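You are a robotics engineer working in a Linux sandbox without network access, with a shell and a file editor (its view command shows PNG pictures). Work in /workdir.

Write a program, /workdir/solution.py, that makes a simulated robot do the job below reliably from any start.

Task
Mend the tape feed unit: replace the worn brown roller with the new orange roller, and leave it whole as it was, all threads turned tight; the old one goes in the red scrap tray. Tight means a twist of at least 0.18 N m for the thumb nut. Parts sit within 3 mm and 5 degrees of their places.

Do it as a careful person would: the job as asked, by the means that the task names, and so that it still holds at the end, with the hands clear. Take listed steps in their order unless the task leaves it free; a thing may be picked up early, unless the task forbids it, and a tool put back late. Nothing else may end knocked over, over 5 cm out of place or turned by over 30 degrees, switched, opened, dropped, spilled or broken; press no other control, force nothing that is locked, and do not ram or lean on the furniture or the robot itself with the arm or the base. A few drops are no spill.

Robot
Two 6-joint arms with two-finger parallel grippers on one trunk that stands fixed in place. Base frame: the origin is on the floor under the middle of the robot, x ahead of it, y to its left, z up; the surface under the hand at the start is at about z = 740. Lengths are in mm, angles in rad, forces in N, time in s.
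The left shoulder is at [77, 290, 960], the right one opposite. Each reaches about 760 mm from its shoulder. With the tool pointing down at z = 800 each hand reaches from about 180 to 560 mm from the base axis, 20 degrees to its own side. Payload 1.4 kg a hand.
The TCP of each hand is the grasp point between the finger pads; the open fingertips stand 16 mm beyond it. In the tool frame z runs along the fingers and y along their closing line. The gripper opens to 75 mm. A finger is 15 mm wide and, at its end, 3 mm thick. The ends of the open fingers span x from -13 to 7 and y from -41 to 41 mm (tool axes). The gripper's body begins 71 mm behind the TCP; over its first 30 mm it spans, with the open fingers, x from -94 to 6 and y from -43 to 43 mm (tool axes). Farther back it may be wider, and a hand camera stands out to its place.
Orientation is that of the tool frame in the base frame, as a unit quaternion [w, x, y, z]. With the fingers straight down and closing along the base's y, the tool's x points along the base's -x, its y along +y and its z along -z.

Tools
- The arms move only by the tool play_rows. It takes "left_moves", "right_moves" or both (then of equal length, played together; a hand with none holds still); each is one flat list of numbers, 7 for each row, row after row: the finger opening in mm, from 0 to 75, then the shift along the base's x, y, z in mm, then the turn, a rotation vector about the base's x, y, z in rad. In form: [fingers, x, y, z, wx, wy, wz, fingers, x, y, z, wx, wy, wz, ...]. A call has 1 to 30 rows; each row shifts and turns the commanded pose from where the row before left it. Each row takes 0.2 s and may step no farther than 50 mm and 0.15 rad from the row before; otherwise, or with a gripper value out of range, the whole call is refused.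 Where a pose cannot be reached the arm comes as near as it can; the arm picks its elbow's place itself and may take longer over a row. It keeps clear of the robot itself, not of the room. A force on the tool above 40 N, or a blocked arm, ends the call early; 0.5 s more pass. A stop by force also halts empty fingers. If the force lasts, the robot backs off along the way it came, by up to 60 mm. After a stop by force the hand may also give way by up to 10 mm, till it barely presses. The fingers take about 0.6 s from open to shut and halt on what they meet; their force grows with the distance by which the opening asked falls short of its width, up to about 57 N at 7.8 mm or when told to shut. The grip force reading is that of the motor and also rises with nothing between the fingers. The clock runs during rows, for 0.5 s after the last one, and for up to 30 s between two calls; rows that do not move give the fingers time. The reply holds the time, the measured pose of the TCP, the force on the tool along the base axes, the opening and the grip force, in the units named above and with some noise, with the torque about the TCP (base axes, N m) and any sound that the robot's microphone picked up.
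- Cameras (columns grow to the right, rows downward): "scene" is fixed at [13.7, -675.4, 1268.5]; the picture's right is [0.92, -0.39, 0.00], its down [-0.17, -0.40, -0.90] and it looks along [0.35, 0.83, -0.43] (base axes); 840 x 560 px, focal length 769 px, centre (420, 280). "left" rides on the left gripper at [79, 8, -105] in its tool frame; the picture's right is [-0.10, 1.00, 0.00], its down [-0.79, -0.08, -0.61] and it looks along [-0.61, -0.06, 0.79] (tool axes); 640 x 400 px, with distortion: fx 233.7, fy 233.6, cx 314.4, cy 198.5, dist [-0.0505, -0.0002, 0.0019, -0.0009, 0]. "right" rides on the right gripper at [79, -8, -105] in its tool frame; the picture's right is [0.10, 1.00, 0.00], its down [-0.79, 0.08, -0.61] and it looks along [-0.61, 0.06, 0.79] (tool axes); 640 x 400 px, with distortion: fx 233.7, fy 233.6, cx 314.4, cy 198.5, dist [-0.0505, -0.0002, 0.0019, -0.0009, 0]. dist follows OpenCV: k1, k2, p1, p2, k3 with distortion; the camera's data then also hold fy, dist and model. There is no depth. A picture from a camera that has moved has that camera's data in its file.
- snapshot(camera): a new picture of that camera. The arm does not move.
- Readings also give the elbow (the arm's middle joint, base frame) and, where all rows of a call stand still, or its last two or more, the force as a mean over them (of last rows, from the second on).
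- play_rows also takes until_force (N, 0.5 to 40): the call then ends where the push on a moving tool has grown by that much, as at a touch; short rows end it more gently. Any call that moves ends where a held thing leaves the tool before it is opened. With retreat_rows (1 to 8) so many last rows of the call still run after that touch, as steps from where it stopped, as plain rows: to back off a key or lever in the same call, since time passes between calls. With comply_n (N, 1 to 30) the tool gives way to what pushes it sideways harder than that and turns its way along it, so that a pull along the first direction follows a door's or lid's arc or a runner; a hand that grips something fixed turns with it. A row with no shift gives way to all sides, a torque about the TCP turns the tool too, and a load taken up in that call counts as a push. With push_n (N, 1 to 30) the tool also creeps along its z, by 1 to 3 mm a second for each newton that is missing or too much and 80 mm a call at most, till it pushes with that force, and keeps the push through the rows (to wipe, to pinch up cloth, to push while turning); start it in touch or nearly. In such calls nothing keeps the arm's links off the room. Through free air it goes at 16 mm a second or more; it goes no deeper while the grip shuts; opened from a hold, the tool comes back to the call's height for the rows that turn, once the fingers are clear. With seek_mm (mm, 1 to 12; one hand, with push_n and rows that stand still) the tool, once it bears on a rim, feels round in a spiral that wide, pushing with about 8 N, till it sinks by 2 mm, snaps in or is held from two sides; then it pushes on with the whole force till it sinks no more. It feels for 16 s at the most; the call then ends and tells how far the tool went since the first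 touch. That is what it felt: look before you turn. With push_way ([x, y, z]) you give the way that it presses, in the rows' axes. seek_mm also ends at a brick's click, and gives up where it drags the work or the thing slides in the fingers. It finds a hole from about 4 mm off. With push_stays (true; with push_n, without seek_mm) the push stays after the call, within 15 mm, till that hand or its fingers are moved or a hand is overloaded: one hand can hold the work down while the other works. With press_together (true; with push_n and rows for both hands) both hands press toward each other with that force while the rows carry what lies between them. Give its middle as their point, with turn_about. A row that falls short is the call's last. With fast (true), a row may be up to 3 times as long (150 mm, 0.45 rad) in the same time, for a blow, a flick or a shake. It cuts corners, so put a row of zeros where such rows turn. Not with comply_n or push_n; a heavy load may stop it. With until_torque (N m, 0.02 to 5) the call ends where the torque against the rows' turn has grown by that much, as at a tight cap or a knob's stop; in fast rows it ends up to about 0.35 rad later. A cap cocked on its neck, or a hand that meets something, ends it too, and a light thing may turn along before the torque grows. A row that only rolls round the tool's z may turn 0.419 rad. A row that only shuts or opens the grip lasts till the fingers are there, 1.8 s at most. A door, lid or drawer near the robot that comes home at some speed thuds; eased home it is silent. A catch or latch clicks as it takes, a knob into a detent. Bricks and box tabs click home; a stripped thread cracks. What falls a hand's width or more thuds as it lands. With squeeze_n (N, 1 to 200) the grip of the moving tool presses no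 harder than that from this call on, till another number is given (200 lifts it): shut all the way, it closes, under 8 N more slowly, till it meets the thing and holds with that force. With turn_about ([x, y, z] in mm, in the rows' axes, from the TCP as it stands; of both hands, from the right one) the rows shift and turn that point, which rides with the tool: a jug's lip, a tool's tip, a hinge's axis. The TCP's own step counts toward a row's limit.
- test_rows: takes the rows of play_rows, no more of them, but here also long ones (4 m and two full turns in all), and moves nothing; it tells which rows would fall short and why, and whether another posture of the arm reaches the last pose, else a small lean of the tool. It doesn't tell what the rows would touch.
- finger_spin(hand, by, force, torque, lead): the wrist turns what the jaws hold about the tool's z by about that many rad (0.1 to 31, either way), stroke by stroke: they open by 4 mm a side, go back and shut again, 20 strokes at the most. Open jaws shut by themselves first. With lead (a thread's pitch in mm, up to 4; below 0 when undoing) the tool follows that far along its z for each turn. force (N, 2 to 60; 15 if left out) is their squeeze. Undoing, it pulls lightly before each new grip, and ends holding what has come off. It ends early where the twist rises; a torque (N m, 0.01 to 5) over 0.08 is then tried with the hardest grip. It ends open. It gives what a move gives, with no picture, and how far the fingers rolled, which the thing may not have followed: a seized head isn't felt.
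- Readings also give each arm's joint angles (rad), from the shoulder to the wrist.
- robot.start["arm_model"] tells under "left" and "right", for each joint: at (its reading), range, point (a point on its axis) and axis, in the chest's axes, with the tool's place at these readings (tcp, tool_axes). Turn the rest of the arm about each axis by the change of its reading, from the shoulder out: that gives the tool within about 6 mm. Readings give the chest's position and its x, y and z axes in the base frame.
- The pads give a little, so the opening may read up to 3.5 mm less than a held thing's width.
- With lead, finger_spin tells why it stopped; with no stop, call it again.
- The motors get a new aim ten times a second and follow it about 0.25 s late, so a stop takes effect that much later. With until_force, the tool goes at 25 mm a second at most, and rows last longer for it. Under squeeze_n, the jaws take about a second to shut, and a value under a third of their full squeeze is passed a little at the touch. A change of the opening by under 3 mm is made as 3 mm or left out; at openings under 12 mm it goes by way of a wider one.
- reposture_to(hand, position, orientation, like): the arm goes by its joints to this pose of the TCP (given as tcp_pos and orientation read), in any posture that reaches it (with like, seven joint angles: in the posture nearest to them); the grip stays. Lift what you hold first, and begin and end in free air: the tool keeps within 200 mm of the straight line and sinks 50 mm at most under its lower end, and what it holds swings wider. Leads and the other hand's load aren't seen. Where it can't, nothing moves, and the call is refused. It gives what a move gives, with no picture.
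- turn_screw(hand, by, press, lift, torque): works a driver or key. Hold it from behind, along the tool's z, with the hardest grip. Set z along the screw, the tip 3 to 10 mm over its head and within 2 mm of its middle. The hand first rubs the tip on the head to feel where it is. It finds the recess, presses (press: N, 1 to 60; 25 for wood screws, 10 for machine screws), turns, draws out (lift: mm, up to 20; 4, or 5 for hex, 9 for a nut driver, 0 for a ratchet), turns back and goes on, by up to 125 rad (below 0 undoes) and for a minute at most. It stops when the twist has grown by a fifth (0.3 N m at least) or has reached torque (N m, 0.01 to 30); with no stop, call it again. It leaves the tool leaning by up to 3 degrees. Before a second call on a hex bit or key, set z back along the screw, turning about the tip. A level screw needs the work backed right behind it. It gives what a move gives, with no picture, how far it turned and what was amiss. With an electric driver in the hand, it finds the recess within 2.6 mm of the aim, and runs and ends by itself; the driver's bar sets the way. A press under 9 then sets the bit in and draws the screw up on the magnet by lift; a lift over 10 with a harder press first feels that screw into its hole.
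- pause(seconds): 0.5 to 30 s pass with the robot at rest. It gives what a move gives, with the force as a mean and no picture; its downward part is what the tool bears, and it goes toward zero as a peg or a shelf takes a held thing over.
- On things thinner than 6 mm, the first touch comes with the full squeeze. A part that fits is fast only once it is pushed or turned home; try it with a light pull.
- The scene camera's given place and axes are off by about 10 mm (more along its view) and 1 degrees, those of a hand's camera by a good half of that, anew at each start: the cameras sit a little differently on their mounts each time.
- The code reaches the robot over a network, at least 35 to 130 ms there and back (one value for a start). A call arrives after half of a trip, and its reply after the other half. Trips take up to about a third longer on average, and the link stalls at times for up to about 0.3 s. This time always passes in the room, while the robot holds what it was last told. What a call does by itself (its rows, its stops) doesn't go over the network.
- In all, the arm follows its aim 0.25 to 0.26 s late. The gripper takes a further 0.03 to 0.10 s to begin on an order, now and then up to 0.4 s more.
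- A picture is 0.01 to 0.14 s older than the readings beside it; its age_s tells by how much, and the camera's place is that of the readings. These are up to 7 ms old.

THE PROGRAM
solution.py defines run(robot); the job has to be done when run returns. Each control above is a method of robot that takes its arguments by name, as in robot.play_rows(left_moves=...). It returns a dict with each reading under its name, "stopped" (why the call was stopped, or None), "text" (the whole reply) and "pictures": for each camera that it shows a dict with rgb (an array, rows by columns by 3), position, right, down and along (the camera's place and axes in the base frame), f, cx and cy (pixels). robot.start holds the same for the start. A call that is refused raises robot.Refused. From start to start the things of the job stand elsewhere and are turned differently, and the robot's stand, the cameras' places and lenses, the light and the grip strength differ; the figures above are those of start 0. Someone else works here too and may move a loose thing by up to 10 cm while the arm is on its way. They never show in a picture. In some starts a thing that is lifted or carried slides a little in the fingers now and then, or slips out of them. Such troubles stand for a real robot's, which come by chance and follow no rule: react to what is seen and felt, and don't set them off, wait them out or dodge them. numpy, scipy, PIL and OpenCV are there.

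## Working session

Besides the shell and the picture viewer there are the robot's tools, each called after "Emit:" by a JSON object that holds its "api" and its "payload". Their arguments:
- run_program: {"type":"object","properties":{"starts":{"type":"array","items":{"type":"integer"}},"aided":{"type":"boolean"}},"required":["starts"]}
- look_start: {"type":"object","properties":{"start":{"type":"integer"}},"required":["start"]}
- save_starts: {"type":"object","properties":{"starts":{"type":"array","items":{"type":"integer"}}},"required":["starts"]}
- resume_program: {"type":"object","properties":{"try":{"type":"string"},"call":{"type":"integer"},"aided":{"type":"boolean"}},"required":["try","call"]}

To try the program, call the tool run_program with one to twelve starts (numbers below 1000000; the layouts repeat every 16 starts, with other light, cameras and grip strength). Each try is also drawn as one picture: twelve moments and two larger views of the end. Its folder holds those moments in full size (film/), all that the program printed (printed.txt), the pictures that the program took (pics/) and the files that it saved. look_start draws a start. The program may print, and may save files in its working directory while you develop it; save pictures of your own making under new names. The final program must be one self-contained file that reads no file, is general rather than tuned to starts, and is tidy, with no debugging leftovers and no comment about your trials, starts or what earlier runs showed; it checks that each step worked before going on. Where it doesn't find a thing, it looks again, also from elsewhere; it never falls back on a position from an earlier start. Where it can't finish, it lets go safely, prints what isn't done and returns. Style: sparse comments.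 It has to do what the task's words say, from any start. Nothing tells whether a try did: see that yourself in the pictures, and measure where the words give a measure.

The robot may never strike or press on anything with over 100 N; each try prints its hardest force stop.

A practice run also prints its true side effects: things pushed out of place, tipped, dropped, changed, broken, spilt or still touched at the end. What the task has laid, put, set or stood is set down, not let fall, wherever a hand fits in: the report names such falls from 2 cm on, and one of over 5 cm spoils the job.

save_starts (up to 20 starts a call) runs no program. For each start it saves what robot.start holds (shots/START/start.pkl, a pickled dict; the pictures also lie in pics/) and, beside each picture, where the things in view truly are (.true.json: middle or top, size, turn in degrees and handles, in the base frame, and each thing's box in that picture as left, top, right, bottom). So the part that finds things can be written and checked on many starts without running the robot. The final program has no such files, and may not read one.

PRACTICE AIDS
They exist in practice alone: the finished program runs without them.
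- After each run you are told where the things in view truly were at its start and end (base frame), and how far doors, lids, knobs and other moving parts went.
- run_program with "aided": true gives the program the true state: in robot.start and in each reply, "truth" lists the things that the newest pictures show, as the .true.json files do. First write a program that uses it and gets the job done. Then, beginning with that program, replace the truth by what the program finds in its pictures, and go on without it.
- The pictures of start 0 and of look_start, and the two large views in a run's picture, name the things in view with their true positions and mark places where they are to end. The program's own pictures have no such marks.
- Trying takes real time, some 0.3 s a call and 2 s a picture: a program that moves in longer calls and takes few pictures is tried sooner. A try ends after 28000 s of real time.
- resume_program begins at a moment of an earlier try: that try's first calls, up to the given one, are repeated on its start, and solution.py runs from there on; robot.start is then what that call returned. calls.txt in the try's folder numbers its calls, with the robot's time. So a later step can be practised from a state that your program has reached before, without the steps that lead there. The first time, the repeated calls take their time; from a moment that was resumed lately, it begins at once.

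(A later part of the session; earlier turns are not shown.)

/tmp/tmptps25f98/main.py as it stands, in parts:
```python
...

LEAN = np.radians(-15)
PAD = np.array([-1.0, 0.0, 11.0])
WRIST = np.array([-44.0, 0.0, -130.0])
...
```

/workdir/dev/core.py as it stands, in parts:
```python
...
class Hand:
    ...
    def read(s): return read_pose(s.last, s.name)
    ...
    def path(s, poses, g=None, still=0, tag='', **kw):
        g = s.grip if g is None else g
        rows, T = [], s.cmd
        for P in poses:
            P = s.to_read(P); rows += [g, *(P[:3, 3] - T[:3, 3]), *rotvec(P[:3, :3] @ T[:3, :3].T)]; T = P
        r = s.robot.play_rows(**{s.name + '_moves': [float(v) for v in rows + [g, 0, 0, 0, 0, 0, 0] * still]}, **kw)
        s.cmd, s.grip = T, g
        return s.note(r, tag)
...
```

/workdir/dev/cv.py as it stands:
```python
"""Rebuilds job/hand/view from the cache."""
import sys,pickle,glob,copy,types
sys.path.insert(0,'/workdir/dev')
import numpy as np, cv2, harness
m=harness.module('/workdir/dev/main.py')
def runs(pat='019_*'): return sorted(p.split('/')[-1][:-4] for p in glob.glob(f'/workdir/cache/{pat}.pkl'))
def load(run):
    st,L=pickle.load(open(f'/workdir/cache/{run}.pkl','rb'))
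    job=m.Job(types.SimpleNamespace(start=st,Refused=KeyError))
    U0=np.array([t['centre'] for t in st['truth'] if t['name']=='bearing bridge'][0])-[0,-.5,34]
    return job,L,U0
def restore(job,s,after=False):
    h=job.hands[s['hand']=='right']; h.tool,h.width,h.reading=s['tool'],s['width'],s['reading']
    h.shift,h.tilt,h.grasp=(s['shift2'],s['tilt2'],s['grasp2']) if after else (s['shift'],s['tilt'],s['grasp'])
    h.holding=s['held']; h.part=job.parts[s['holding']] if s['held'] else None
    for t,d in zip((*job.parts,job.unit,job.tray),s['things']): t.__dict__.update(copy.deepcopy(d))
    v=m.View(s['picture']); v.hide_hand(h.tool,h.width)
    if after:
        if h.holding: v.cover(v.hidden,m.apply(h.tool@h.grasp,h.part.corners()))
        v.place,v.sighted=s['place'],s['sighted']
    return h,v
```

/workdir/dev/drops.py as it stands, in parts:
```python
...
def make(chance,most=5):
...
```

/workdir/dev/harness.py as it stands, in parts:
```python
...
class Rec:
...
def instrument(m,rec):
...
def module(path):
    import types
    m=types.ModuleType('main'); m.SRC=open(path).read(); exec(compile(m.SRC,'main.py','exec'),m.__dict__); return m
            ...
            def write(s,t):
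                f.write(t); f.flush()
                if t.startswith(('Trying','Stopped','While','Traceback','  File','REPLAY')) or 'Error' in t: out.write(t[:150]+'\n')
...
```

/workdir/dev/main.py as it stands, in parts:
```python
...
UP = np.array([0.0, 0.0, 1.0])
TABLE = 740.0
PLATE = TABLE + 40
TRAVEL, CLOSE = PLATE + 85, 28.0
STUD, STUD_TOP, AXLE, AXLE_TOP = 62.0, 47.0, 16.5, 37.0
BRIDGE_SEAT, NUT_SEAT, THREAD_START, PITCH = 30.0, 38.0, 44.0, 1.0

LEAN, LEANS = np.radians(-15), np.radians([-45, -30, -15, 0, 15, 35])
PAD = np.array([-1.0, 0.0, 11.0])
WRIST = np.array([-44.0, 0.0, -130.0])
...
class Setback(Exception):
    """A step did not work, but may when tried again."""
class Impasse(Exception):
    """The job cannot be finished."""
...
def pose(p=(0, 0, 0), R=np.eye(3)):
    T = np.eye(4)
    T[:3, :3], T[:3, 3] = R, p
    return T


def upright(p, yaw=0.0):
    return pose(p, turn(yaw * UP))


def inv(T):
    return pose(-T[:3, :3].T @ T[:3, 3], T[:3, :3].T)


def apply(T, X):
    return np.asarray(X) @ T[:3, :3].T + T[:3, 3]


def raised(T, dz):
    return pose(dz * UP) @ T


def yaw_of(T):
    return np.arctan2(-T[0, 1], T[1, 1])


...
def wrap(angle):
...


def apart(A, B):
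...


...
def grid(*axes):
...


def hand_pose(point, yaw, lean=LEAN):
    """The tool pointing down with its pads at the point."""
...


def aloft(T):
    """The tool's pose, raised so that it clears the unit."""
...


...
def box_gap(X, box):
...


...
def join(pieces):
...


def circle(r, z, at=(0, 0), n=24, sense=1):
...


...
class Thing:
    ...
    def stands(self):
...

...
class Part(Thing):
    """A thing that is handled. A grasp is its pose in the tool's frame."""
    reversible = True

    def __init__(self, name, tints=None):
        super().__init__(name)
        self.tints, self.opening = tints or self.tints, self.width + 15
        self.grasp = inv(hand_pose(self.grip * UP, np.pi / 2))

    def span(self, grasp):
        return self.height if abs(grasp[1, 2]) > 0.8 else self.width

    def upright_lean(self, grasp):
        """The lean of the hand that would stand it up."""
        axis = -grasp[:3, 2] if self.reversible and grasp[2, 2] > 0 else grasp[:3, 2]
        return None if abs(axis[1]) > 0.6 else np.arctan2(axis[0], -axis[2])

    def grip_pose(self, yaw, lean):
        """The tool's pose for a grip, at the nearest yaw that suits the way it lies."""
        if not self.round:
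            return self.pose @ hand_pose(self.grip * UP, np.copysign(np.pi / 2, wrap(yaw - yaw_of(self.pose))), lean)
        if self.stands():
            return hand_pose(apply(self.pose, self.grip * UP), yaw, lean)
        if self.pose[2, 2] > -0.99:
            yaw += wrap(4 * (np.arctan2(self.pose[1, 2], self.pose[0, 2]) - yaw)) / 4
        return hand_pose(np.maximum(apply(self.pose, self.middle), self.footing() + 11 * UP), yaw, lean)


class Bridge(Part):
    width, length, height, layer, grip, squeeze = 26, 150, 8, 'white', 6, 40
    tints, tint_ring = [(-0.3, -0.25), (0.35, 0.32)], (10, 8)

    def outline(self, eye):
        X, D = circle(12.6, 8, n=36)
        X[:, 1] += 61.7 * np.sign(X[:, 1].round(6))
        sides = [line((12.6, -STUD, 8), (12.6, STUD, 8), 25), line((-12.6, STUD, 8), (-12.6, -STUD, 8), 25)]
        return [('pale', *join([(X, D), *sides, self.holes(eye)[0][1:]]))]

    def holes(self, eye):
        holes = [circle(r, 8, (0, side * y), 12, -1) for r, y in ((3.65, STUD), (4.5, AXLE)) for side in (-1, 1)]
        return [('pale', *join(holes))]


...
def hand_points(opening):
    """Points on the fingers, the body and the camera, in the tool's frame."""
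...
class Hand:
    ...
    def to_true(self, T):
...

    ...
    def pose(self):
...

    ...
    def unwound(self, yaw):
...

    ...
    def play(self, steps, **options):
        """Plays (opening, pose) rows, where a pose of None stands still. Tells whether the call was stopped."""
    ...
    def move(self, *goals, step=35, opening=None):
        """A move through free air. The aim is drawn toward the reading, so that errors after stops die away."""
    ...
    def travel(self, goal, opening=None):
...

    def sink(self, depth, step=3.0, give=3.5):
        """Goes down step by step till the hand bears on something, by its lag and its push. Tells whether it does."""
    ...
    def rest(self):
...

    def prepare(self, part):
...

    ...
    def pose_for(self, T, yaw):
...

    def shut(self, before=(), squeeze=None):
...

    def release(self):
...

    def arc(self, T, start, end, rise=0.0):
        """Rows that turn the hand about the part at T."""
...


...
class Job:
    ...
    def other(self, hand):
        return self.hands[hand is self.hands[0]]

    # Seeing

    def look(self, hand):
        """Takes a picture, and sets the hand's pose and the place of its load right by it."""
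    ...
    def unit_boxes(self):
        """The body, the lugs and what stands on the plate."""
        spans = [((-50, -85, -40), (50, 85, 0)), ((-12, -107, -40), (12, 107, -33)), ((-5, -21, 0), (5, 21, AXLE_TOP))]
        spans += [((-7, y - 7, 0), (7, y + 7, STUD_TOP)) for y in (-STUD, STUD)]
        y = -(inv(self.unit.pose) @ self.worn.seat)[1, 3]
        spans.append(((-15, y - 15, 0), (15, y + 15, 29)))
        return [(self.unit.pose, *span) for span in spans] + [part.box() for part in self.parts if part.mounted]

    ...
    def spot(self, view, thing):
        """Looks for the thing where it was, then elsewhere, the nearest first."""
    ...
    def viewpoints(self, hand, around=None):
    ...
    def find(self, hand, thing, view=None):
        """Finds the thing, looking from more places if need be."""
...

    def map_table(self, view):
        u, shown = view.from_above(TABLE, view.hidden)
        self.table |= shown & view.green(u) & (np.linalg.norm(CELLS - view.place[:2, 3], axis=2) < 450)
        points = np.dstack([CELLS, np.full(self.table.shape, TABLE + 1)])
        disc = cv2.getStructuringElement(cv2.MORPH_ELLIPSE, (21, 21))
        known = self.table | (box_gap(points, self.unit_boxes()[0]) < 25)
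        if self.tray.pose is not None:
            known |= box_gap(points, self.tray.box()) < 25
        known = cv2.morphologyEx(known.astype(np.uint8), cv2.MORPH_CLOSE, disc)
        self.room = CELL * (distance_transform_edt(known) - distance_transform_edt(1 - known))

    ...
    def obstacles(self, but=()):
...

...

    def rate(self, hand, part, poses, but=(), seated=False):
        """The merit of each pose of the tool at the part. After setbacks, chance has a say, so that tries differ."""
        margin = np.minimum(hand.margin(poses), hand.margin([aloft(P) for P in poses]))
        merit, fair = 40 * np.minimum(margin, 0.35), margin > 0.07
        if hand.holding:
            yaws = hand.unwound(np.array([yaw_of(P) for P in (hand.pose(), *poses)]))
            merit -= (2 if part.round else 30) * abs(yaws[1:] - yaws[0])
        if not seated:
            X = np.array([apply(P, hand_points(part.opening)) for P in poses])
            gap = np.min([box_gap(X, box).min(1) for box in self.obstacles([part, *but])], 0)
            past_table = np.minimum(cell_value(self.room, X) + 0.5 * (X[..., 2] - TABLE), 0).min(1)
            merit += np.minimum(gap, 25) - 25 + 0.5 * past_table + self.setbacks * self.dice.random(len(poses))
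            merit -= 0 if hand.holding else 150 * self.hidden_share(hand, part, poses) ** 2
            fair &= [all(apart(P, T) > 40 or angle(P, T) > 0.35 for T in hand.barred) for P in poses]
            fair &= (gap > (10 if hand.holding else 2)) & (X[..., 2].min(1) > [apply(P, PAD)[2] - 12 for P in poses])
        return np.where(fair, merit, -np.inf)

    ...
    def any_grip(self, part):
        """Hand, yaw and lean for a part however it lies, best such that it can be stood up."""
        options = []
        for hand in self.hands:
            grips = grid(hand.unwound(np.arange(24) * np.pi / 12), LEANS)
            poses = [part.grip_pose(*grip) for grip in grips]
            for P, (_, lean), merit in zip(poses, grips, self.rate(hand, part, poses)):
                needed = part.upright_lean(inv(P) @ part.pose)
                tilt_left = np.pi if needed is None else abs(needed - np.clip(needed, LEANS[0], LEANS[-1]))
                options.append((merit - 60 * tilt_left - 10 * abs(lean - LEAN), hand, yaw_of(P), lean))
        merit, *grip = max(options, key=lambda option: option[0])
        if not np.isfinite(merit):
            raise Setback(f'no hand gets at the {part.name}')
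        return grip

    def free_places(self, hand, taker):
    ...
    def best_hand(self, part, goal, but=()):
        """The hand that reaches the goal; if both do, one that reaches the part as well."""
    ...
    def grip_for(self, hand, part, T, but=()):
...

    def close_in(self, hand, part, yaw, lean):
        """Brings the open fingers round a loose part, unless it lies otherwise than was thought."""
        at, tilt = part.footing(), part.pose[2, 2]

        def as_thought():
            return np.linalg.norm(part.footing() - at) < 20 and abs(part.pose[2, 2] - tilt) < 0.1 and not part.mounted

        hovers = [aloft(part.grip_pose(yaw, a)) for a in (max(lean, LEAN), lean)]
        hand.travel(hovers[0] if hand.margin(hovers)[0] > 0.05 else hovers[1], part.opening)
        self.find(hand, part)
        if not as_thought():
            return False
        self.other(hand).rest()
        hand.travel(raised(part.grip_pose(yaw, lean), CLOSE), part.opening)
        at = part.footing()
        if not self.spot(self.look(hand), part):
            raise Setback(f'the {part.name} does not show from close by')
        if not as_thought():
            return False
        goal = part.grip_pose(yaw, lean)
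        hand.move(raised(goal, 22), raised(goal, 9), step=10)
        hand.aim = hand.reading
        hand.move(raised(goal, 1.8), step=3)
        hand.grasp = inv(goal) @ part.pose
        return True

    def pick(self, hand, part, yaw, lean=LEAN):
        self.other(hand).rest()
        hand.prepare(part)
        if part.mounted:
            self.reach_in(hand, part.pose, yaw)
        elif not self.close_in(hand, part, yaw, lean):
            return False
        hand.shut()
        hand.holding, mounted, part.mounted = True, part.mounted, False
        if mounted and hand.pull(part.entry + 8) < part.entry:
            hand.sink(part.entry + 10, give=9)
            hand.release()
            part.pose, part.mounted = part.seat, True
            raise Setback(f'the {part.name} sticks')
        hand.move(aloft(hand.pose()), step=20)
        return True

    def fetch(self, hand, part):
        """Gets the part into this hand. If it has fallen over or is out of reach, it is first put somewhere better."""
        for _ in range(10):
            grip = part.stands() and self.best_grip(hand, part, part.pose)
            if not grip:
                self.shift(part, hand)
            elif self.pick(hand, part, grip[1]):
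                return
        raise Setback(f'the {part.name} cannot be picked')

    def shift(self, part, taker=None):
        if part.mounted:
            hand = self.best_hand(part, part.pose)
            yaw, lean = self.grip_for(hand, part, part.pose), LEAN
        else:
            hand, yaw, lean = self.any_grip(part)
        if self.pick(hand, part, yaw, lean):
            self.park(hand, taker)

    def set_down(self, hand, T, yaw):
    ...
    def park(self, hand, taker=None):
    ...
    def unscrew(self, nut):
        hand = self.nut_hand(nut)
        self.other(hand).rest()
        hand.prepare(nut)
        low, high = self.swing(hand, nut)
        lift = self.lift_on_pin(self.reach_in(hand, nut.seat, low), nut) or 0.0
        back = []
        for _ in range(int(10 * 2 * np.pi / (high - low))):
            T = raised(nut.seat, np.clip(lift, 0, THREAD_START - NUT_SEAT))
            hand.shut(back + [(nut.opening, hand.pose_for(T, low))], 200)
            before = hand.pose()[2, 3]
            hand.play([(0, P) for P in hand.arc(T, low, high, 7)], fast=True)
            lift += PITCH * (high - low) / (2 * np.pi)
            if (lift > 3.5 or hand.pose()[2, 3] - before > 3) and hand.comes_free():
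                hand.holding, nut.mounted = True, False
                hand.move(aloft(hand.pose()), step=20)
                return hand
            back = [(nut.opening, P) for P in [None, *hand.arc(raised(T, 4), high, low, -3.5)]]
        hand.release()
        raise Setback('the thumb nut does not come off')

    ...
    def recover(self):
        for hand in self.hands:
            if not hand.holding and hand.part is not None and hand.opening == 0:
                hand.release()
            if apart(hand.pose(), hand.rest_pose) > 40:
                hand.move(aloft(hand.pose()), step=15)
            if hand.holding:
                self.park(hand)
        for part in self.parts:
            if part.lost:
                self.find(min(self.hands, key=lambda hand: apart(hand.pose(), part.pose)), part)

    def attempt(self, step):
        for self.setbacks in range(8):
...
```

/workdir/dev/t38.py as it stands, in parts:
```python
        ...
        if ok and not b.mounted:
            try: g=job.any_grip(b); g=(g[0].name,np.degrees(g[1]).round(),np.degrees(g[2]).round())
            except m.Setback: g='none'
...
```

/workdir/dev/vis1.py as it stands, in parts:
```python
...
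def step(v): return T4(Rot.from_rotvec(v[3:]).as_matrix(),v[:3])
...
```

View /workdir/view/a.png

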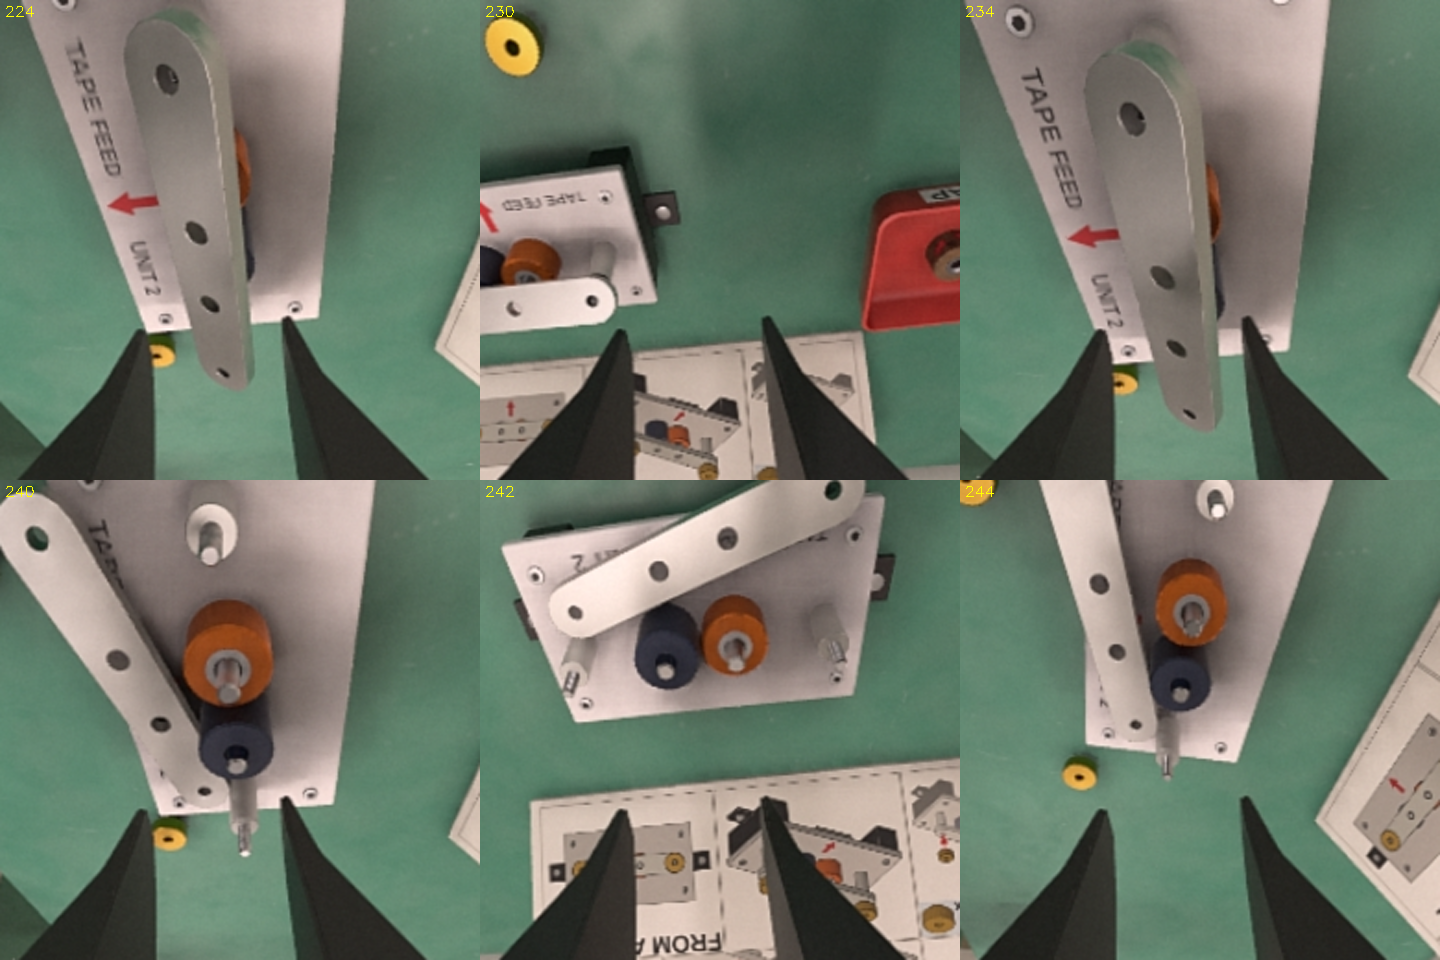

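```bash
cd /workdir/dev; python - <<'E'
s=open('main.py').read()
def rep(a,b,n=1):
    global s
    assert s.count(a)==n,(s.count(a),a)
    s=s.replace(a,b)
rep("""    reversible = True

""","""    reversible, leans, offsets = True, np.radians([-45, -30, -15, 0, 15, 35]), [(0, 0)]

""")
rep("LEAN, LEANS = np.radians(-15), np.radians([-45, -30, -15, 0, 15, 35])\n","LEAN = np.radians(-15)\n")
rep("""    def grip_pose(self, yaw, lean):
        \"\"\"The tool's pose for a grip, at the nearest yaw that suits the way it lies.\"\"\"
        if not self.round:
            return self.pose @ hand_pose(self.grip * UP, np.copysign(np.pi / 2, wrap(yaw - yaw_of(self.pose))), lean)
        if self.stands():
""","""    def grip_pose(self, yaw, lean, along=0.0, across=0.0):
        \"\"\"The tool's pose for a grip, at the nearest yaw that suits the way it lies.\"\"\"
        if not self.round:
            side = np.copysign(1, wrap(yaw - yaw_of(self.pose)))
            return self.pose @ hand_pose(np.array([side * across, side * along, self.grip]), side * np.pi / 2, lean)
        if self.stands():
""")
rep("""    tints, tint_ring = [(-0.3, -0.25), (0.35, 0.32)], (10, 8)
""","""    tints, tint_ring = [(-0.3, -0.25), (0.35, 0.32)], (10, 8)
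    leans, offsets = np.radians([-25, -15, 0]), grid([0, -25, 25, -40, 40, -55, 55], [0, -4, 4])
""")
rep("""            X = np.array([apply(P, hand_points(part.opening)) for P in poses])
""","""            points = hand_points(part.opening)
            X = np.array([apply(raised(P, 3), points) for P in poses])
""")
rep("""(X[..., 2].min(1) > [apply(P, PAD)[2] - 12 for P in poses])""","""(X[..., 2].min(1) > TABLE)""")
rep("""        \"\"\"Hand, yaw and lean for a part however it lies, best such that it can be stood up.\"\"\"
        options = []
        for hand in self.hands:
            grips = grid(hand.unwound(np.arange(24) * np.pi / 12), LEANS)
            poses = [part.grip_pose(*grip) for grip in grips]
            for P, (_, lean), merit in zip(poses, grips, self.rate(hand, part, poses)):
                needed = part.upright_lean(inv(P) @ part.pose)
                tilt_left = np.pi if needed is None else abs(needed - np.clip(needed, LEANS[0], LEANS[-1]))
                options.append((merit - 60 * tilt_left - 10 * abs(lean - LEAN), hand, yaw_of(P), lean))
""","""        \"\"\"The hand and the grip for a part however it lies, best such that it can be stood up.\"\"\"
        options = []
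        yaws = np.arange(24) * np.pi / 12 if part.round else yaw_of(part.pose) + np.array([-1, 1]) * np.pi / 2
        for hand in self.hands:
            grips = [(*grip, *offset) for grip in grid(hand.unwound(yaws), part.leans) for offset in part.offsets]
            poses = [part.grip_pose(*grip) for grip in grips]
            for P, (_, lean, along, across), merit in zip(poses, grips, self.rate(hand, part, poses)):
                needed = part.upright_lean(inv(P) @ part.pose)
                tilt_left = np.pi if needed is None else abs(needed - np.clip(needed, *part.leans[[0, -1]]))
                merit -= 60 * tilt_left + 10 * abs(lean - LEAN) + 0.12 * abs(along) + 1.2 * abs(across)
                options.append((merit, hand, yaw_of(P), lean, along, across))
""")
rep("np.clip(needed, LEANS[0], LEANS[-1])","np.clip(needed, *part.leans[[0, -1]])")
rep("""    def close_in(self, hand, part, yaw, lean):""","""    def close_in(self, hand, part, yaw, lean=LEAN, along=0.0, across=0.0):""")
rep("""        hovers = [aloft(part.grip_pose(yaw, a)) for a""","""        hovers = [aloft(part.grip_pose(yaw, a, along)) for a""")
rep("""        hand.travel(raised(part.grip_pose(yaw, lean), CLOSE), part.opening)
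""","""        hand.travel(raised(part.grip_pose(yaw, lean, along, across), CLOSE), part.opening)
""")
rep("""        goal = part.grip_pose(yaw, lean)
""","""        goal = part.grip_pose(yaw, lean, along, across)
""")
rep("""        hand.grasp = inv(goal) @ part.pose
""","""        hand.grasp = inv(part.grip_pose(yaw, lean, along)) @ part.pose
""")
rep("""    def pick(self, hand, part, yaw, lean=LEAN):""","""    def pick(self, hand, part, yaw, *grip):""")
rep("self.close_in(hand, part, yaw, lean):","self.close_in(hand, part, yaw, *grip):")
rep("""            yaw, lean = self.grip_for(hand, part, part.pose), LEAN
        else:
            hand, yaw, lean = self.any_grip(part)
        if self.pick(hand, part, yaw, lean):
""","""            grip = [self.grip_for(hand, part, part.pose)]
        else:
            hand, *grip = self.any_grip(part)
        if self.pick(hand, part, *grip):
""")
rep("""        back = []
        for _ in range(int(10 * 2 * np.pi / (high - low))):
            T = raised(nut.seat, np.clip(lift, 0, THREAD_START - NUT_SEAT))
            hand.shut(back + [(nut.opening, hand.pose_for(T, low))], 200)
            before = hand.pose()[2, 3]
            hand.play([(0, P) for P in hand.arc(T, low, high, 7)], fast=True)
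            lift += PITCH * (high - low) / (2 * np.pi)
""","""        back = []
        for stroke in range(int(10 * 2 * np.pi / (high - low))):
            T = raised(nut.seat, np.clip(lift, 0, THREAD_START - NUT_SEAT))
            hand.shut(back + [(nut.opening, hand.pose_for(T, low))], 200)
            before = hand.pose()[2, 3]
            end = low if stroke == 0 and lift > 4 else high  # it may already be loose
            hand.play([(0, P) for P in hand.arc(T, low, end, 7)], fast=True)
            lift += PITCH * (end - low) / (2 * np.pi)
""")
rep("hand.arc(raised(T, 4), high, low, -3.5)","hand.arc(raised(T, 4), end, low, -3.5)")
rep("""            if part.lost:
                self.find(min(self.hands, key=lambda hand: apart(hand.pose(), part.pose)), part)
""","""            if part.lost:
                self.find(self.nearest_hand(part), part)
                self.look_closer(self.nearest_hand(part), part)
""")
rep("""    def map_table(self, view):
""","""    def look_closer(self, hand, part):
        if not part.mounted and apart(hand.pose(), part.pose) > 60:
            self.other(hand).rest()
            hand.travel(self.viewpoints(hand, part.pose)[0])
            self.spot(self.look(hand), part)

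    def map_table(self, view):
""")
rep("""        return self.hands[hand is self.hands[0]]
""","""        return self.hands[hand is self.hands[0]]

    def nearest_hand(self, thing):
        return min(self.hands, key=lambda hand: apart(hand.pose(), thing.pose))
""")
open('main.py','w').write(s)
E
grep -n LEANS main.py; sed -i 's/np.degrees(g\[2\]).round())/np.degrees(g[2]).round(),g[3],g[4])/' t38.py; python t38.py 023_65 023_68 023_69 023_74 023_76 2>&1 | cut -c1-200 | awk '$2<250 || $1!="023_65"' | awk '$2<258' | head -70; sed -n '80,140p' harness.py
```

```text
023_65 224 True False true [-1.  -0.5 45. ] 32 None err [-0.3  1.   0.8] yaw 180.0 tilt 32.0 ('left', -90.0, -15.0, -40, 0)
023_65 226 True True true [-1.  -0.5 45. ] 32 None err [1.  0.5 0.6] yaw -0.0 tilt 0.0 None
023_65 228 True False true [-1.  -0.5 45. ] 32 None err [-0.2  1.2  1.2] yaw 180.0 tilt 32.0 ('left', -90.0, -15.0, -40, 0)
023_65 230 True True true [-1.  -0.5 45. ] 32 None err [1.  0.5 0.3] yaw -0.0 tilt 0.0 None
023_65 240 True False true [-38.    0.5   4. ] 180 None err [1.3 2.4 0. ] yaw -163.0 tilt 0.0 ('left', -73.0, 0.0, -55, 0)
023_65 242 True False true [-38.    0.5   4. ] 180 None err [ 0.5  0.6 -0.2] yaw -163.0 tilt 0.0 ('left', -73.0, 0.0, -55, 0)
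023_65 244 True False true [-38.    0.5   4. ] 180 None err [1.  1.6 1.1] yaw 17.0 tilt 0.0 ('left', -73.0, -15.0, -40, 0)
023_65 246 True False true [-38.    0.5   4. ] 180 None err [0.1 1.2 0.7] yaw -163.0 tilt 0.0 ('left', -73.0, -15.0, -40, 0)
023_65 248 True False true [-38.    0.5   4. ] 180 None err [-1.4 -5.7 -3.6] yaw -164.0 tilt 0.0 none
023_68 236 True False true [-119.    62.5  -36. ] 0 None err [-0.8 -0.2 -1.4] yaw 8.0 tilt 0.0 ('left', -82.0, -15.0, 0, 0)
023_68 252 True False true [-36.   -0.5   4. ] 0 None err [ 0.9  1.5 -1.4] yaw 2.0 tilt 0.0 none
023_68 254 True False true [-36.   -0.5   4. ] 0 None err [ 1.  -0.  -0.8] yaw 2.0 tilt 0.0 ('right', 92.0, 0.0, 55, 0)
023_68 256 True False true [-36.   -0.5   4. ] 0 None err [ 0.9 -1.7 -3. ] yaw 2.0 tilt 0.0 none
023_69 112 True False true [-43.  189.5 -36. ] 0 None err [-7.6  4.3  3.3] yaw -180.0 tilt 0.0 ('left', -90.0, -15.0, 0, 0)
023_69 226 True False true [-79.   37.5 -36. ] 0 None err [ 0.5 -0.8 -1.8] yaw -172.0 tilt 0.0 ('right', 98.0, 0.0, 55, 0)
023_74 185 True False true [-136.   -22.5  -36. ] 0 None err [ 0.7  0.3 -0.5] yaw -0.0 tilt 0.0 ('left', -90.0, -15.0, -25, 0)
023_74 201 True False true [-74.    1.5 -36. ] 0 None err [-0.1  0.4 -0.2] yaw 10.0 tilt 0.0 ('left', -80.0, -15.0, -25, 4)
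023_76 124 True False true [-165.   -44.5  -36. ] 0 None err [ 1.4  1.1 -1.2] yaw 180.0 tilt 0.0 ('left', -90.0, -15.0, -25, 0)
    def s2(s,v,th,*a,**k):
        r=spot(s,v,th,*a,**k); print('     spot',th.name,r,flush(),(m.inv(s.unit.pose)@th.pose)[:3,3] if r else '',vs(s,th,th.pose) if r else ''); return r
    m.Job.spot=s2
    lp=m.Job.lift_on_pin
    def p2(s,v,part):
        r=lp(s,v,part); print('     lift',r and round(r,2),flush(),vs(s,part,m.raised(part.seat,r)) if r is not None else ''); return r
    m.Job.lift_on_pin=p2
HOOK=[]
def module(path):
    import types
    m=types.ModuleType('main'); m.SRC=open(path).read(); exec(compile(m.SRC,'main.py','exec'),m.__dict__); return m
def go(robot,replay=None,upto=None,patch=None,current=False):
    if robot is not None:
        out=sys.stdout; f=open('details.txt','w')
        class Tee:
            def write(s,t):
                f.write(t); f.flush()
                if t.startswith(('Trying','Stopped','While','Traceback','  File','REPLAY')) or 'Error' in t: out.write(t[:150]+'\n')
            def flush(s): out.flush()
        sys.stdout=Tee()
        try: return go2(robot,replay,upto,patch,current)
        finally: sys.stdout=out
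    return go2(robot,replay,upto,patch,current)
def go2(robot,replay=None,upto=None,patch=None,current=False):
    used=f'/workdir/runs/{replay}/used.txt'
    m=module(used if robot is None and not current and os.path.exists(used) else '/workdir/dev/main.py')
    if robot is not None: open('used.txt','w').write(m.SRC)
    rec=Rec(robot,replay,upto); instrument(m,rec); rec.m=m
    if patch: patch(m,rec)
    t=time.time()
    try: m.run(rec)
    except End: print('END')
    except Exception: traceback.print_exc(file=sys.stdout)
    print('wall',time.time()-t)
    return rec
if __name__=='__main__': go(None,sys.argv[1],current=len(sys.argv)>2)
```

```bash
cd /workdir/dev; python - <<'E'
s=open('main.py').read()
def rep(a,b,n=1):
    global s
    assert s.count(a)==n,(s.count(a),a)
    s=s.replace(a,b)
rep("0.12 * abs(along) + 1.2 * abs(across)","0.25 * abs(along) + 1.2 * abs(across)")
rep("grid([0, -25, 25, -40, 40, -55, 55], [0, -4, 4])","grid([0, -25, 25, -38, 38, -48, 48, -58, 58], [0, -4, 4])")
rep("""        spans += [((-7, y - 7, 0), (7, y + 7, STUD_TOP)) for y in (-STUD, STUD)]
""","""        for r, top in ((7, BRIDGE_SEAT), (3, STUD_TOP)):
            spans += [((-r, y - r, 0), (r, y + r, top)) for y in (-STUD, STUD)]
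""")
open('main.py','w').write(s)
E
cat > t39.py <<'E'
import sys,time; sys.path.insert(0,'/workdir/dev')
from cv import *
np.set_printoptions(precision=1,suppress=True,linewidth=200)
run=runs('023*start68')[0]
job,L,U0=load(run); b=job.bridge
for s in L:
    h,v=restore(job,s,True)
    if job.unit.pose is not None and s['n']<12: job.map_table(v)
    if s['n']==252: break
b.lost=False
for z,xs in ((0,(-29,-32,-35,-38,-41,-45,32,38)),(-40,(-58,-62,-66,-70,-74,-78,62,70,78))):
  for x in xs:
    row=[]
    for y,yaw in ((0,0),(15,0),(30,0),(0,5),(0,10),(20,10)):
        b.pose=job.unit.pose@m.upright((x,y,z),np.radians(yaw)); t=time.time()
        try: g=job.any_grip(b); row.append(f'{g[0].name[0]} {np.degrees(g[1]):4.0f} {np.degrees(g[2]):3.0f} {g[3]:3} {g[4]:2}')
        except m.Setback: row.append('-'.ljust(17))
    print(z,x,' | '.join(row))
print(time.time()-t)
E
python t39.py
```

```text
0 -29 -                 | -                 | l  -90 -25 -58  0 | r   95   0  48  0 | r  100   0  38  0 | r  100   0  25  0
0 -32 r   90   0  48 -4 | r   90   0  38 -4 | l  -90 -25 -58  0 | r   95   0  48  0 | r  100   0  38  0 | r  100   0  25  0
0 -35 r   90   0  48  0 | r   90   0  38  0 | l  -90   0 -38  0 | r   95   0  48  0 | r  100   0  38  0 | r  100   0  25  0
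0 -38 r   90   0  48  0 | l  -90   0 -48  0 | r   90   0  25  0 | r   95   0  25 -4 | r  100   0  38  0 | r  100   0  25  0
0 -41 l  -90   0   0  4 | r   90   0   0 -4 | l  -90   0   0  4 | r   95   0   0 -4 | r  100   0  25  0 | r  100   0   0 -4
0 -45 l  -90   0   0  0 | r   90   0   0  0 | l  -90   0   0  0 | r   95   0   0  0 | r  100   0   0 -4 | r  100   0   0  0
0 32 -                 | l  -90   0 -58 -4 | l  -90 -25 -58  0 | r   95   0 -58  0 | r  100   0 -58  0 | r  -80   0  58  0
0 38 l  -90   0 -58 -4 | l  -90   0 -48  0 | l  -90   0 -38  0 | r   95   0 -58  0 | r  100   0 -58  0 | r  100   0 -25  4
-40 -58 -                 | -                 | -                 | -                 | -                 | -                
-40 -62 -                 | -                 | -                 | -                 | -                 | -                
-40 -66 -                 | -                 | -                 | -                 | -                 | -                
-40 -70 -                 | -                 | -                 | -                 | l  -80 -15 -48  4 | l  -80 -15 -48  4
-40 -74 -                 | -                 | -                 | -                 | l  -80 -15 -25  4 | l  -80 -15 -25  4
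-40 -78 -                 | l  -90 -25 -58  4 | l  -90 -15 -48  4 | l  -85 -15 -25  4 | l  -80 -15 -25  0 | l  -80 -15 -25  0
-40 62 -                 | -                 | -                 | -                 | -                 | -                
-40 70 -                 | -                 | -                 | -                 | r  100 -15 -48  4 | r  100 -15 -48  4
-40 78 -                 | l  -90 -25 -58 -4 | l  -90 -15 -48 -4 | r   95 -15 -25  4 | r  100 -15 -25  0 | r  100 -15 -25  0
0.14578747749328613
```

```bash
cd /workdir/dev; python - <<'E'
s=open('main.py').read()
def rep(a,b,n=1):
    global s
    assert s.count(a)==n,(s.count(a),a)
    s=s.replace(a,b)
rep("def rate(self, hand, part, poses, but=(), seated=False):","def rate(self, hand, part, poses, but=(), seated=False, shut=False):")
rep("points = hand_points(part.opening)","points = hand_points(0 if shut else part.opening)")
rep("""        merit, *grip = max(options, key=lambda option: option[0])
        if not np.isfinite(merit):
            raise Setback(f'no hand gets at the {part.name}')
        return grip
""","""        merit, *grip = max(options, key=lambda option: option[0])
        return grip if np.isfinite(merit) else None
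""")
rep("""        if part.mounted:
            hand = self.best_hand(part, part.pose)
            grip = [self.grip_for(hand, part, part.pose)]
        else:
            hand, *grip = self.any_grip(part)
        if self.pick(hand, part, *grip):
            self.park(hand, taker)
""","""        if part.mounted:
            hand = self.best_hand(part, part.pose)
            grip = hand, self.grip_for(hand, part, part.pose)
        else:
            grip = self.any_grip(part)
        if grip is None:
            self.drag_clear(part)
        elif self.pick(grip[0], part, *grip[1:]):
            self.park(grip[0], taker)

    def drag_clear(self, part):
        \"\"\"Where the fingers have no room round a part, their shut tips press on its top and draw it into the open.\"\"\"
        X, boxes = apply(part.pose, part.hull), self.obstacles([part])
        way = max(circle(1, 0)[0], key=lambda d: min(box_gap(X + 25 * d + 9 * UP, box).min() for box in boxes))
        top = apply(part.pose, part.middle) + 0.2 * part.width * way + (part.height / 2 + 6) * UP
        poses = [hand_pose(top, yaw, 0) for yaw in np.arange(24) * np.pi / 12]
        merits = np.array([self.rate(hand, part, poses, shut=True) for hand in self.hands])
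        if not np.isfinite(merits.max()):
            raise Setback(f'no hand gets at the {part.name}')
        hand, goal = self.hands[merits.max(1).argmax()], poses[merits.max(0).argmax()]
        self.other(hand).rest()
        hand.prepare(part)
        hand.travel(aloft(goal), 0)
        for height in (25, 8):
            self.look(hand)
            hand.move(raised(goal, height), step=12)
        if hand.sink(21):
            pressed = raised(hand.to_true(hand.aim), -3)
            hand.play([(0, T) for T in hand.way([pressed, pose((25 if top[2] < PLATE else 10) * way) @ pressed], 3)])
        hand.move(aloft(hand.pose()), step=15)
        hand.release()
        self.find(hand, part)
""")
open('main.py','w').write(s)
E
grep -n -A12 '^#201 ' ../runs/023_start74/details.txt | cut -c1-200 | head -20; cat wrapper.py; cat /workdir/solution.py; tail -5 ../runs/023_start74/calls.txt; sed -n '199,204p' ../runs/023_start74/calls.txt | cut -c1-120
```

```text
229:#201 look find<recover unit 0.96(0.94)/0.51 sighted True shift [ 2.4 -5.4 -0.9] [-2.   0.3 -0.9]
230-     lift None brid 0.10(0.07)/0.95 
231-     spot bridge True brid 1.00(0.96)/0.73 [-74.2   1.8 -40. ] err [-0.2  0.3 -0. ] tilt 0/0
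232-Trying again: no hand gets at the bridge.
233-#202 302.7 r move<recover pad [361.9 -39.7 866.4] yaw 90 F [-1.5 -0.9  0.9] tq -0.07 g 41.1  
234-Trying again: no hand gets at the bridge.
235-#203 303.7 r move<recover pad [361.9 -39.7 866.4] yaw 90 F [ 0.  -0.3 -0.2] tq -0.01 g 41.1  
236-Trying again: no hand gets at the bridge.
237-#204 304.7 r move<recover pad [361.9 -39.7 866.3] yaw 90 F [-1.   0.2  0.4] tq -0.02 g 41.1  
238-Trying again: no hand gets at the bridge.
239-#205 305.7 r move<recover pad [361.9 -39.7 866.3] yaw 90 F [-0.8 -0.6  0.2] tq -0.05 g 41.1  
240-Trying again: no hand gets at the bridge.
241-#206 306.7 r move<recover pad [361.9 -39.7 866.3] yaw 90 F [-1.1 -0.6  0.7] tq -0.01 g 41.1  
import sys; sys.path.insert(0,'/workdir/dev')
import harness
def run(robot): harness.go(robot)
import sys; sys.path.insert(0,'/workdir/dev')
import harness, drops
def run(robot): harness.go(robot,patch=drops.make({'thumb nut':.3,'bridge':.5,'worn roller':.6,'orange roller':.6}))
203 303.7 s play_rows
204 304.7 s play_rows
205 305.7 s play_rows
206 306.7 s play_rows
207 310.4 s play_rows
199 299.7 s play_rows
200 300.5 s play_rows
201 300.6 s snapshot
202 302.7 s play_rows
203 303.7 s play_rows
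204 304.7 s play_rows
```

```bash
cd /workdir/dev; cat > moved.py <<'E'
"""Dev only: rebuilds the state of an earlier try with its own code, then goes on with the present code."""
import sys,io,glob,contextlib,traceback,pickle
import numpy as np, harness
def go(robot,run,oldpatch=None,patch=None,stop_after=99):
    L=harness.load(run); upto=min(range(1,len(L)),key=lambda i:abs(L[i][2].get('time',-9)-robot.start['time']))
    old=harness.module(f'/workdir/runs/{run}/used.txt'); r0=harness.Rec(None,run,upto); harness.instrument(old,r0)
    if oldpatch: oldpatch(old,r0)
    buf=io.StringIO()
    with contextlib.redirect_stdout(buf):
        try: old.run(r0)
        except harness.End: pass
    done=buf.getvalue().count('Done: '); job=r0.job
    out=sys.stdout; f=open('details.txt','w')
    class Tee:
        def write(s,t):
            f.write(t); f.flush()
            if t.startswith(('Trying','Stopped','While','Traceback','  File','REPLAY','Done')) or 'Error' in t: out.write(t[:150]+'\n')
        def flush(s): out.flush()
    sys.stdout=Tee()
    try:
        m=harness.module('/workdir/dev/main.py'); rec=harness.Rec(robot); rec.start=r0.start; rec.n=upto; rec.job=job; harness.instrument(m,rec)
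        if patch: patch(m,rec)
        for o in (job,*job.hands,*[h.arm for h in job.hands],*job.parts,job.unit,job.tray): o.__class__=getattr(m,type(o).__name__)
        for h in job.hands: h.robot=rec
        att=m.Job.attempt; st=[0]
        def attempt(s,step):
            st[0]+=1
            if st[0]<=done: return
            if st[0]>done+stop_after: raise m.Impasse('probe over')
            if st[0]==done+1:
                first=[1]
                def again():
                    if first: first.pop(); raise m.Setback('resumed')
                    return step()
                return att(s,again)
            return att(s,step)
        m.Job.attempt=attempt
        job.run()
    except Exception: traceback.print_exc(file=sys.stdout)
    finally: sys.stdout=out
E
cat > /workdir/solution.py <<'E'
import sys; sys.path.insert(0,'/workdir/dev')
import harness, drops, moved
def run(robot):
    def patch(m,rec):
        ag=m.Job.any_grip; n=[0]
        def a(s,p):
            n[0]+=1
            return None if n[0]==1 else ag(s,p)
        m.Job.any_grip=a
    moved.go(robot,'023_start74',drops.make({'thumb nut':.3,'bridge':.5,'worn roller':.6,'orange roller':.6}),patch,1)
E
```

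```text
(no output)
```

Emit:
{"api": "resume_program", "payload": {"try": "023_start74", "call": 202, "aided": true}}

```text
start 74: the program ran to its end; ended at 396 s after 74 calls; force stops 0; side effects: none; picture: runs/024_start74/film.png
truly, at the start (base frame, mm): blue pinch roller middle [417.0, -53.0, 794.0], turned -90.0 degrees; orange roller middle [362.0, -219.0, 751.0], turned -71.0 degrees; bearing bridge middle [417.0, -37.0, 814.0], turned -90.0 degrees; thumb nut middle [417.0, 25.0, 826.0], turned -90.0 degrees; thumb nut middle [417.0, -99.0, 826.0], turned -90.0 degrees; worn brown roller middle [417.0, -20.0, 791.0], turned -90.0 degrees; red scrap tray inside top [467.0, 263.0, 744.0], turned -87.0 degrees; red scrap tray middle [467.0, 263.0, 757.0], turned -87.0 degrees; leaflet middle [616.0, -80.0, 873.0], turned -93.0 degrees
truly, at the end (base frame, mm): blue pinch roller middle [417.0, -53.0, 794.0], turned -90.0 degrees; orange roller middle [417.0, -20.0, 791.0], turned 18.0 degrees; bearing bridge middle [417.0, -37.0, 814.0], turned -90.0 degrees; thumb nut middle [258.0, 38.0, 748.0], turned -95.0 degrees; thumb nut middle [314.0, -85.0, 748.0], turned 68.0 degrees; worn brown roller middle [465.0, 266.0, 755.0], turned -90.0 degrees; red scrap tray inside top [467.0, 263.0, 744.0], turned -87.0 degrees; red scrap tray middle [467.0, 263.0, 757.0], turned -87.0 degrees
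Done: find the unit, the new roller and the tray.
Done: take the first thumb nut off.
Done: take the second thumb nut off.
Done: take the bridge off.
Done: tell which roller is the worn one.
Done: put the worn roller in the scrap tray.
Done: put the orange roller on.
Trying again: resumed.
Done: put the bridge back.
Stopped, because probe over. Not done: screw the first thumb nut tight; screw the second thumb nut tight.
```

```bash
cd /workdir; head -50 runs/024_start74/details.txt | cut -c1-200
```

```text
Done: find the unit, the new roller and the tray.
Done: take the first thumb nut off.
Done: take the second thumb nut off.
Done: take the bridge off.
Done: tell which roller is the worn one.
Done: put the worn roller in the scrap tray.
Done: put the orange roller on.
Trying again: resumed.
#203 313.1 r move<recover pad [361.6 -39.8 866.2] yaw 90 F [-1.5 -1.2  1.3] tq -0.07 g 41.1  
#204 314.6 r move<travel pad [338.5 -37.8 865.3] yaw 90 F [ 3.4  5.3 -0.2] tq -0.05 g 0.0  
#205 look drag_clear<shift<fetch unit 0.97(0.96)/0.70 sighted True shift [ 1.7 -3.4 -1.3] [-2.  -0.2 -0.7]
#206 317.0 r move<drag_clear pad [338.1 -37.5 781. ] yaw 90 F [-0.9 -0.1  1.9] tq -0.05 g 0.0  
#207 look drag_clear<shift<fetch unit 0.95(0.94)/0.47 sighted True shift [ 1.6 -5.4 -1.5] [-1.7 -0.2 -0.4]
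#208 318.1 r move<drag_clear pad [337.9 -38.4 761.7] yaw 90 F [-3.8 -5.   1.9] tq 0.03 g 0.0  
#209 318.9 r sink<drag_clear pad [338.3 -37.5 759.4] yaw 90 F [-1.3 -1.3  1.8] tq 0.02 g 0.0  
#210 319.7 r sink<drag_clear pad [337.6 -37.2 756.2] yaw 90 F [-0.7 -0.6  0.9] tq 0.03 g 0.0  
#211 320.5 r sink<drag_clear pad [337.5 -38.3 754.2] yaw 90 F [0.5 0.  3.1] tq 0.03 g 0.0  
#212 321.3 r sink<drag_clear pad [337.4 -38.6 753.4] yaw 90 F [-3.6 -3.8  9.2] tq 0.02 g 0.0  
#213 322.1 r sink<drag_clear pad [337.5 -38.5 754.3] yaw 90 F [-2.2 -1.2  3.2] tq -0.01 g 0.0  
#214 324.7 r drag_clear<shift pad [329.6 -37.  753.8] yaw 91 F [6.5 1.9 8.7] tq 0.01 g 0.0  
#215 326.9 r move<drag_clear pad [327.8 -36.4 862.2] yaw 91 F [ 0.4 -0.5 -2.1] tq -0.01 g 0.0  
#216 328.1 r release<drag_clear pad [328.2 -36.4 864.1] yaw 91 F [ 2.9  3.2 -0.4] tq 0.01 g 41.1  
#217 look find<drag_clear<shift unit 1.00(0.99)/0.54 sighted True shift [ 1.1 -3.8 -2.6] [-2.1 -0.5 -0.8]
     spot bridge True [16] brid 1.00(0.96)/1.00 brid 1.00(0.95)/1.00 brid 1.00(0.93)/1.00 [-79.4   1.8 -40.5] err [-0.4  0.3 -0.5] tilt 0/0
#218 332.1 r move<travel pad [ 299.8 -380.1  970.1] yaw 0 F [-2.   1.  -1.2] tq 0.01 g 41.1  
#219 335.5 l move<travel pad [339.4 -38.8 864.7] yaw -79 F [-4.8  5.4  0. ] tq 0.03 g 41.1  
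#220 look find<close_in<pick unit 0.92(0.91)/0.76 sighted True shift [ 5.3  3.1 -4.3] [ 0.8  0.8 -3.4]
     spot bridge True [16] brid 1.00(0.96)/1.00 brid 1.00(0.96)/1.00 brid 1.00(0.93)/1.00 [-78.4   1.7 -41.7] err [ 0.6  0.2 -1.7] tilt 0/0
#221 337.1 l move<travel pad [336.  -38.4 774.8] yaw -79 F [0.  1.8 1.1] tq -0.01 g 41.1  
#222 look close_in<pick<shift unit 0.72(0.70)/0.77 unit 0.73(0.71)/0.77 sighted False shift [ 5.3  3.1 -4.3] [ 0.8  0.8 -3.4]
     spot bridge True [16] brid 1.00(0.96)/1.00 brid 1.00(0.96)/1.00 brid 1.00(0.95)/1.00 [-81.    0.4 -41.2] err [-2.  -1.1 -1.2] tilt 0/0
#223 338.8 l move<close_in pad [332.2 -40.  755.3] yaw -80 F [-0.8  0.1  2.6] tq -0.05 g 41.1  
#224 340.0 l move<close_in pad [331.8 -40.9 746.6] yaw -80 F [ 1.1 -1.3  3.7] tq -0.04 g 41.1  
#225 341.2 l shut<pick pad [333.1 -41.5 746.4] yaw -79 F [-3.5  4.8  3.4] tq 0.04 g 25.8  
#226 343.0 l move<pick pad [332.6 -41.5 859.9] yaw -79 F [ 3.  -2.6 -3.4] tq -0.05 g 25.5  
#227 343.8 l move<travel pad [332.8 -42.1 862.2] yaw -79 F [ 0.6 -0.2 -4.1] tq -0.04 g 25.5  
#228 345.2 l move<travel pad [282.4 -87.1 864.3] yaw -89 F [ 0.  -0.4 -1.3] tq 0.09 g 25.5  
#229 look park<shift<fetch brid 0.99(0.94)/0.81 unit 0.97(0.94)/0.50 sighted True shift [ 8.2  7.3 -5.1] [ 0.2  1.2 -3.8] grasp [ 2.7 -0.   3.8] [ -46.6   -0.3 -173.8] load [-134.4  -44.3   73.8] 0.1 
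#230 347.8 l move<set_down pad [233.6 -84.9 759.1] yaw -90 F [-2.1  5.   1. ] tq -0.03 g 25.5  
#231 348.6 l sink<set_down pad [233.9 -85.4 756.7] yaw -90 F [-0.7  1.   1.4] tq -0.04 g 25.5  
#232 349.4 l sink<set_down pad [234.  -85.6 753.4] yaw -90 F [-0.8  1.3  1.4] tq -0.04 g 25.5  
#233 350.2 l sink<set_down pad [234.6 -85.8 750.6] yaw -90 F [-1.1  1.8  2.3] tq -0.06 g 25.5  
#234 351.0 l sink<set_down pad [234.5 -85.7 749. ] yaw -90 F [-2.3  3.8  5.4] tq -0.04 g 25.5  
#235 351.8 l sink<set_down pad [234.7 -85.3 748.5] yaw -90 F [-1.8  1.3 10.5] tq -0.04 g 25.5  
#236 352.6 l sink<set_down pad [234.6 -85.6 749.1] yaw -90 F [-0.2 -0.3  5.4] tq -0.04 g 25.5  
#237 353.6 l release<set_down pad [234.9 -85.5 748.1] yaw -90 F [-0.6 -0.6  0.8] tq 0.03 g 40.5  
#238 355.0 l move<set_down pad [234.6 -86.3 863.2] yaw -90 F [ 0.   1.3 -2.8] tq -0.02 g 40.5  
#239 look find<park<shift  sighted False shift [ 8.2  7.3 -5.1] [ 0.2  1.2 -3.8]
     spot bridge True [16] brid 1.00(0.96)/1.00 brid 1.00(0.95)/1.00 brid 1.00(0.94)/1.00 [-185.   -48.4  -40.4] err [-2.  -2.9 -0.4] tilt 0/0
#240 358.9 l move<travel pad [301.4 381.1 972.2] yaw 0 F [-4.4 -1.  -3.6] tq -0.02 g 40.5  
```

```bash
cd /workdir/dev; python - <<'E'
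import harness, numpy as np
L=harness.load('024_start74')
for i in (11,12):
    n,k,r=L[i]; a=np.array(k['right_moves']).reshape(-1,7); print(n,len(a),a.sum(0),r['text'][:700])
E
```

```text
play_rows 1 [0.  0.  0.  2.7 0.  0.  0. ] time: 322.1
left_tcp_pos: [296.1, 372.8, 981.8]
left_orientation: [0.011, -0.027, 1.0, -0.011]
left_wrist_force: [0.0, 0.6, -0.3]
left_wrist_torque: [-0.02, 0.0, -0.03]
left_grip_width: 45.9
left_gripper_force: 0.0
left_joint angles: [-0.278, 0.052, 0.0, 1.761, 1.312, 1.545, -0.223]
left_elbow: [92.9, 309.2, 1224.1]
right_tcp_pos: [335.8, -30.2, 765.5]
right_orientation: [-0.008, 0.711, -0.703, -0.013]
right_wrist_force: [-2.2, -1.2, 3.2]
right_wrist_torque: [0.01, -0.06, -0.01]
right_grip_width: 0.0
right_gripper_force: 18.3
right_joint angles: [0.841, 0.775, 0.0, 1.632, 0.717, 1.546, -0.74]
right_elbow: [196.9, -146.8, 1149.0]
right joints allow a turn about the tool's z of: [2.967, -1.222
play_rows 10 [  0. -25.   0.  -3.   0.   0.   0.] time: 324.7
left_tcp_pos: [296.1, 372.8, 981.8]
left_orientation: [0.011, -0.027, 1.0, -0.011]
left_wrist_force: [-0.3, -0.7, 0.7]
left_wrist_torque: [0.02, 0.02, 0.02]
left_grip_width: 45.9
left_gripper_force: 0.1
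left_joint angles: [-0.278, 0.052, 0.0, 1.761, 1.312, 1.545, -0.223]
left_elbow: [92.9, 309.2, 1224.1]
right_tcp_pos: [327.2, -28.6, 765.0]
right_orientation: [-0.03, 0.715, -0.698, 0.014]
right_wrist_force: [6.5, 1.9, 8.7]
right_wrist_torque: [-0.02, 0.0, 0.01]
right_grip_width: 0.0
right_gripper_force: 17.6
right_joint angles: [0.883, 0.731, 0.0, 1.719, 0.634, 1.602, -0.714]
right_elbow: [184.9, -147.9, 1155.9]
right joints allow a turn about the tool's z of: [2.793, -1.396]
che
```

```bash
cd /workdir/dev; python - <<'E'
s=open('main.py').read()
def rep(a,b,n=1):
    global s
    assert s.count(a)==n,(s.count(a),a)
    s=s.replace(a,b)
rep("""            pressed = raised(hand.to_true(hand.aim), -3)
            hand.play([(0, T) for T in hand.way([pressed, pose((25 if top[2] < PLATE else 10) * way) @ pressed], 3)])
""","""            start, pressed = hand.pose(), raised(hand.to_true(hand.aim), -2)
            for d in range(0, 55, 5):
                if hand.play([(0, pose(d * way) @ pressed)]) or apart(hand.pose(), start) > (25 if top[2] < PLATE else 9):
                    break
""")
open('main.py','w').write(s)
E
cat > /workdir/solution.py <<'E'
import sys; sys.path.insert(0,'/workdir/dev')
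import harness, drops
def run(robot): harness.go(robot,patch=drops.make({'thumb nut':.3,'bridge':.7,'worn roller':.3,'orange roller':.5}))
E
```

```text
(no output)
```

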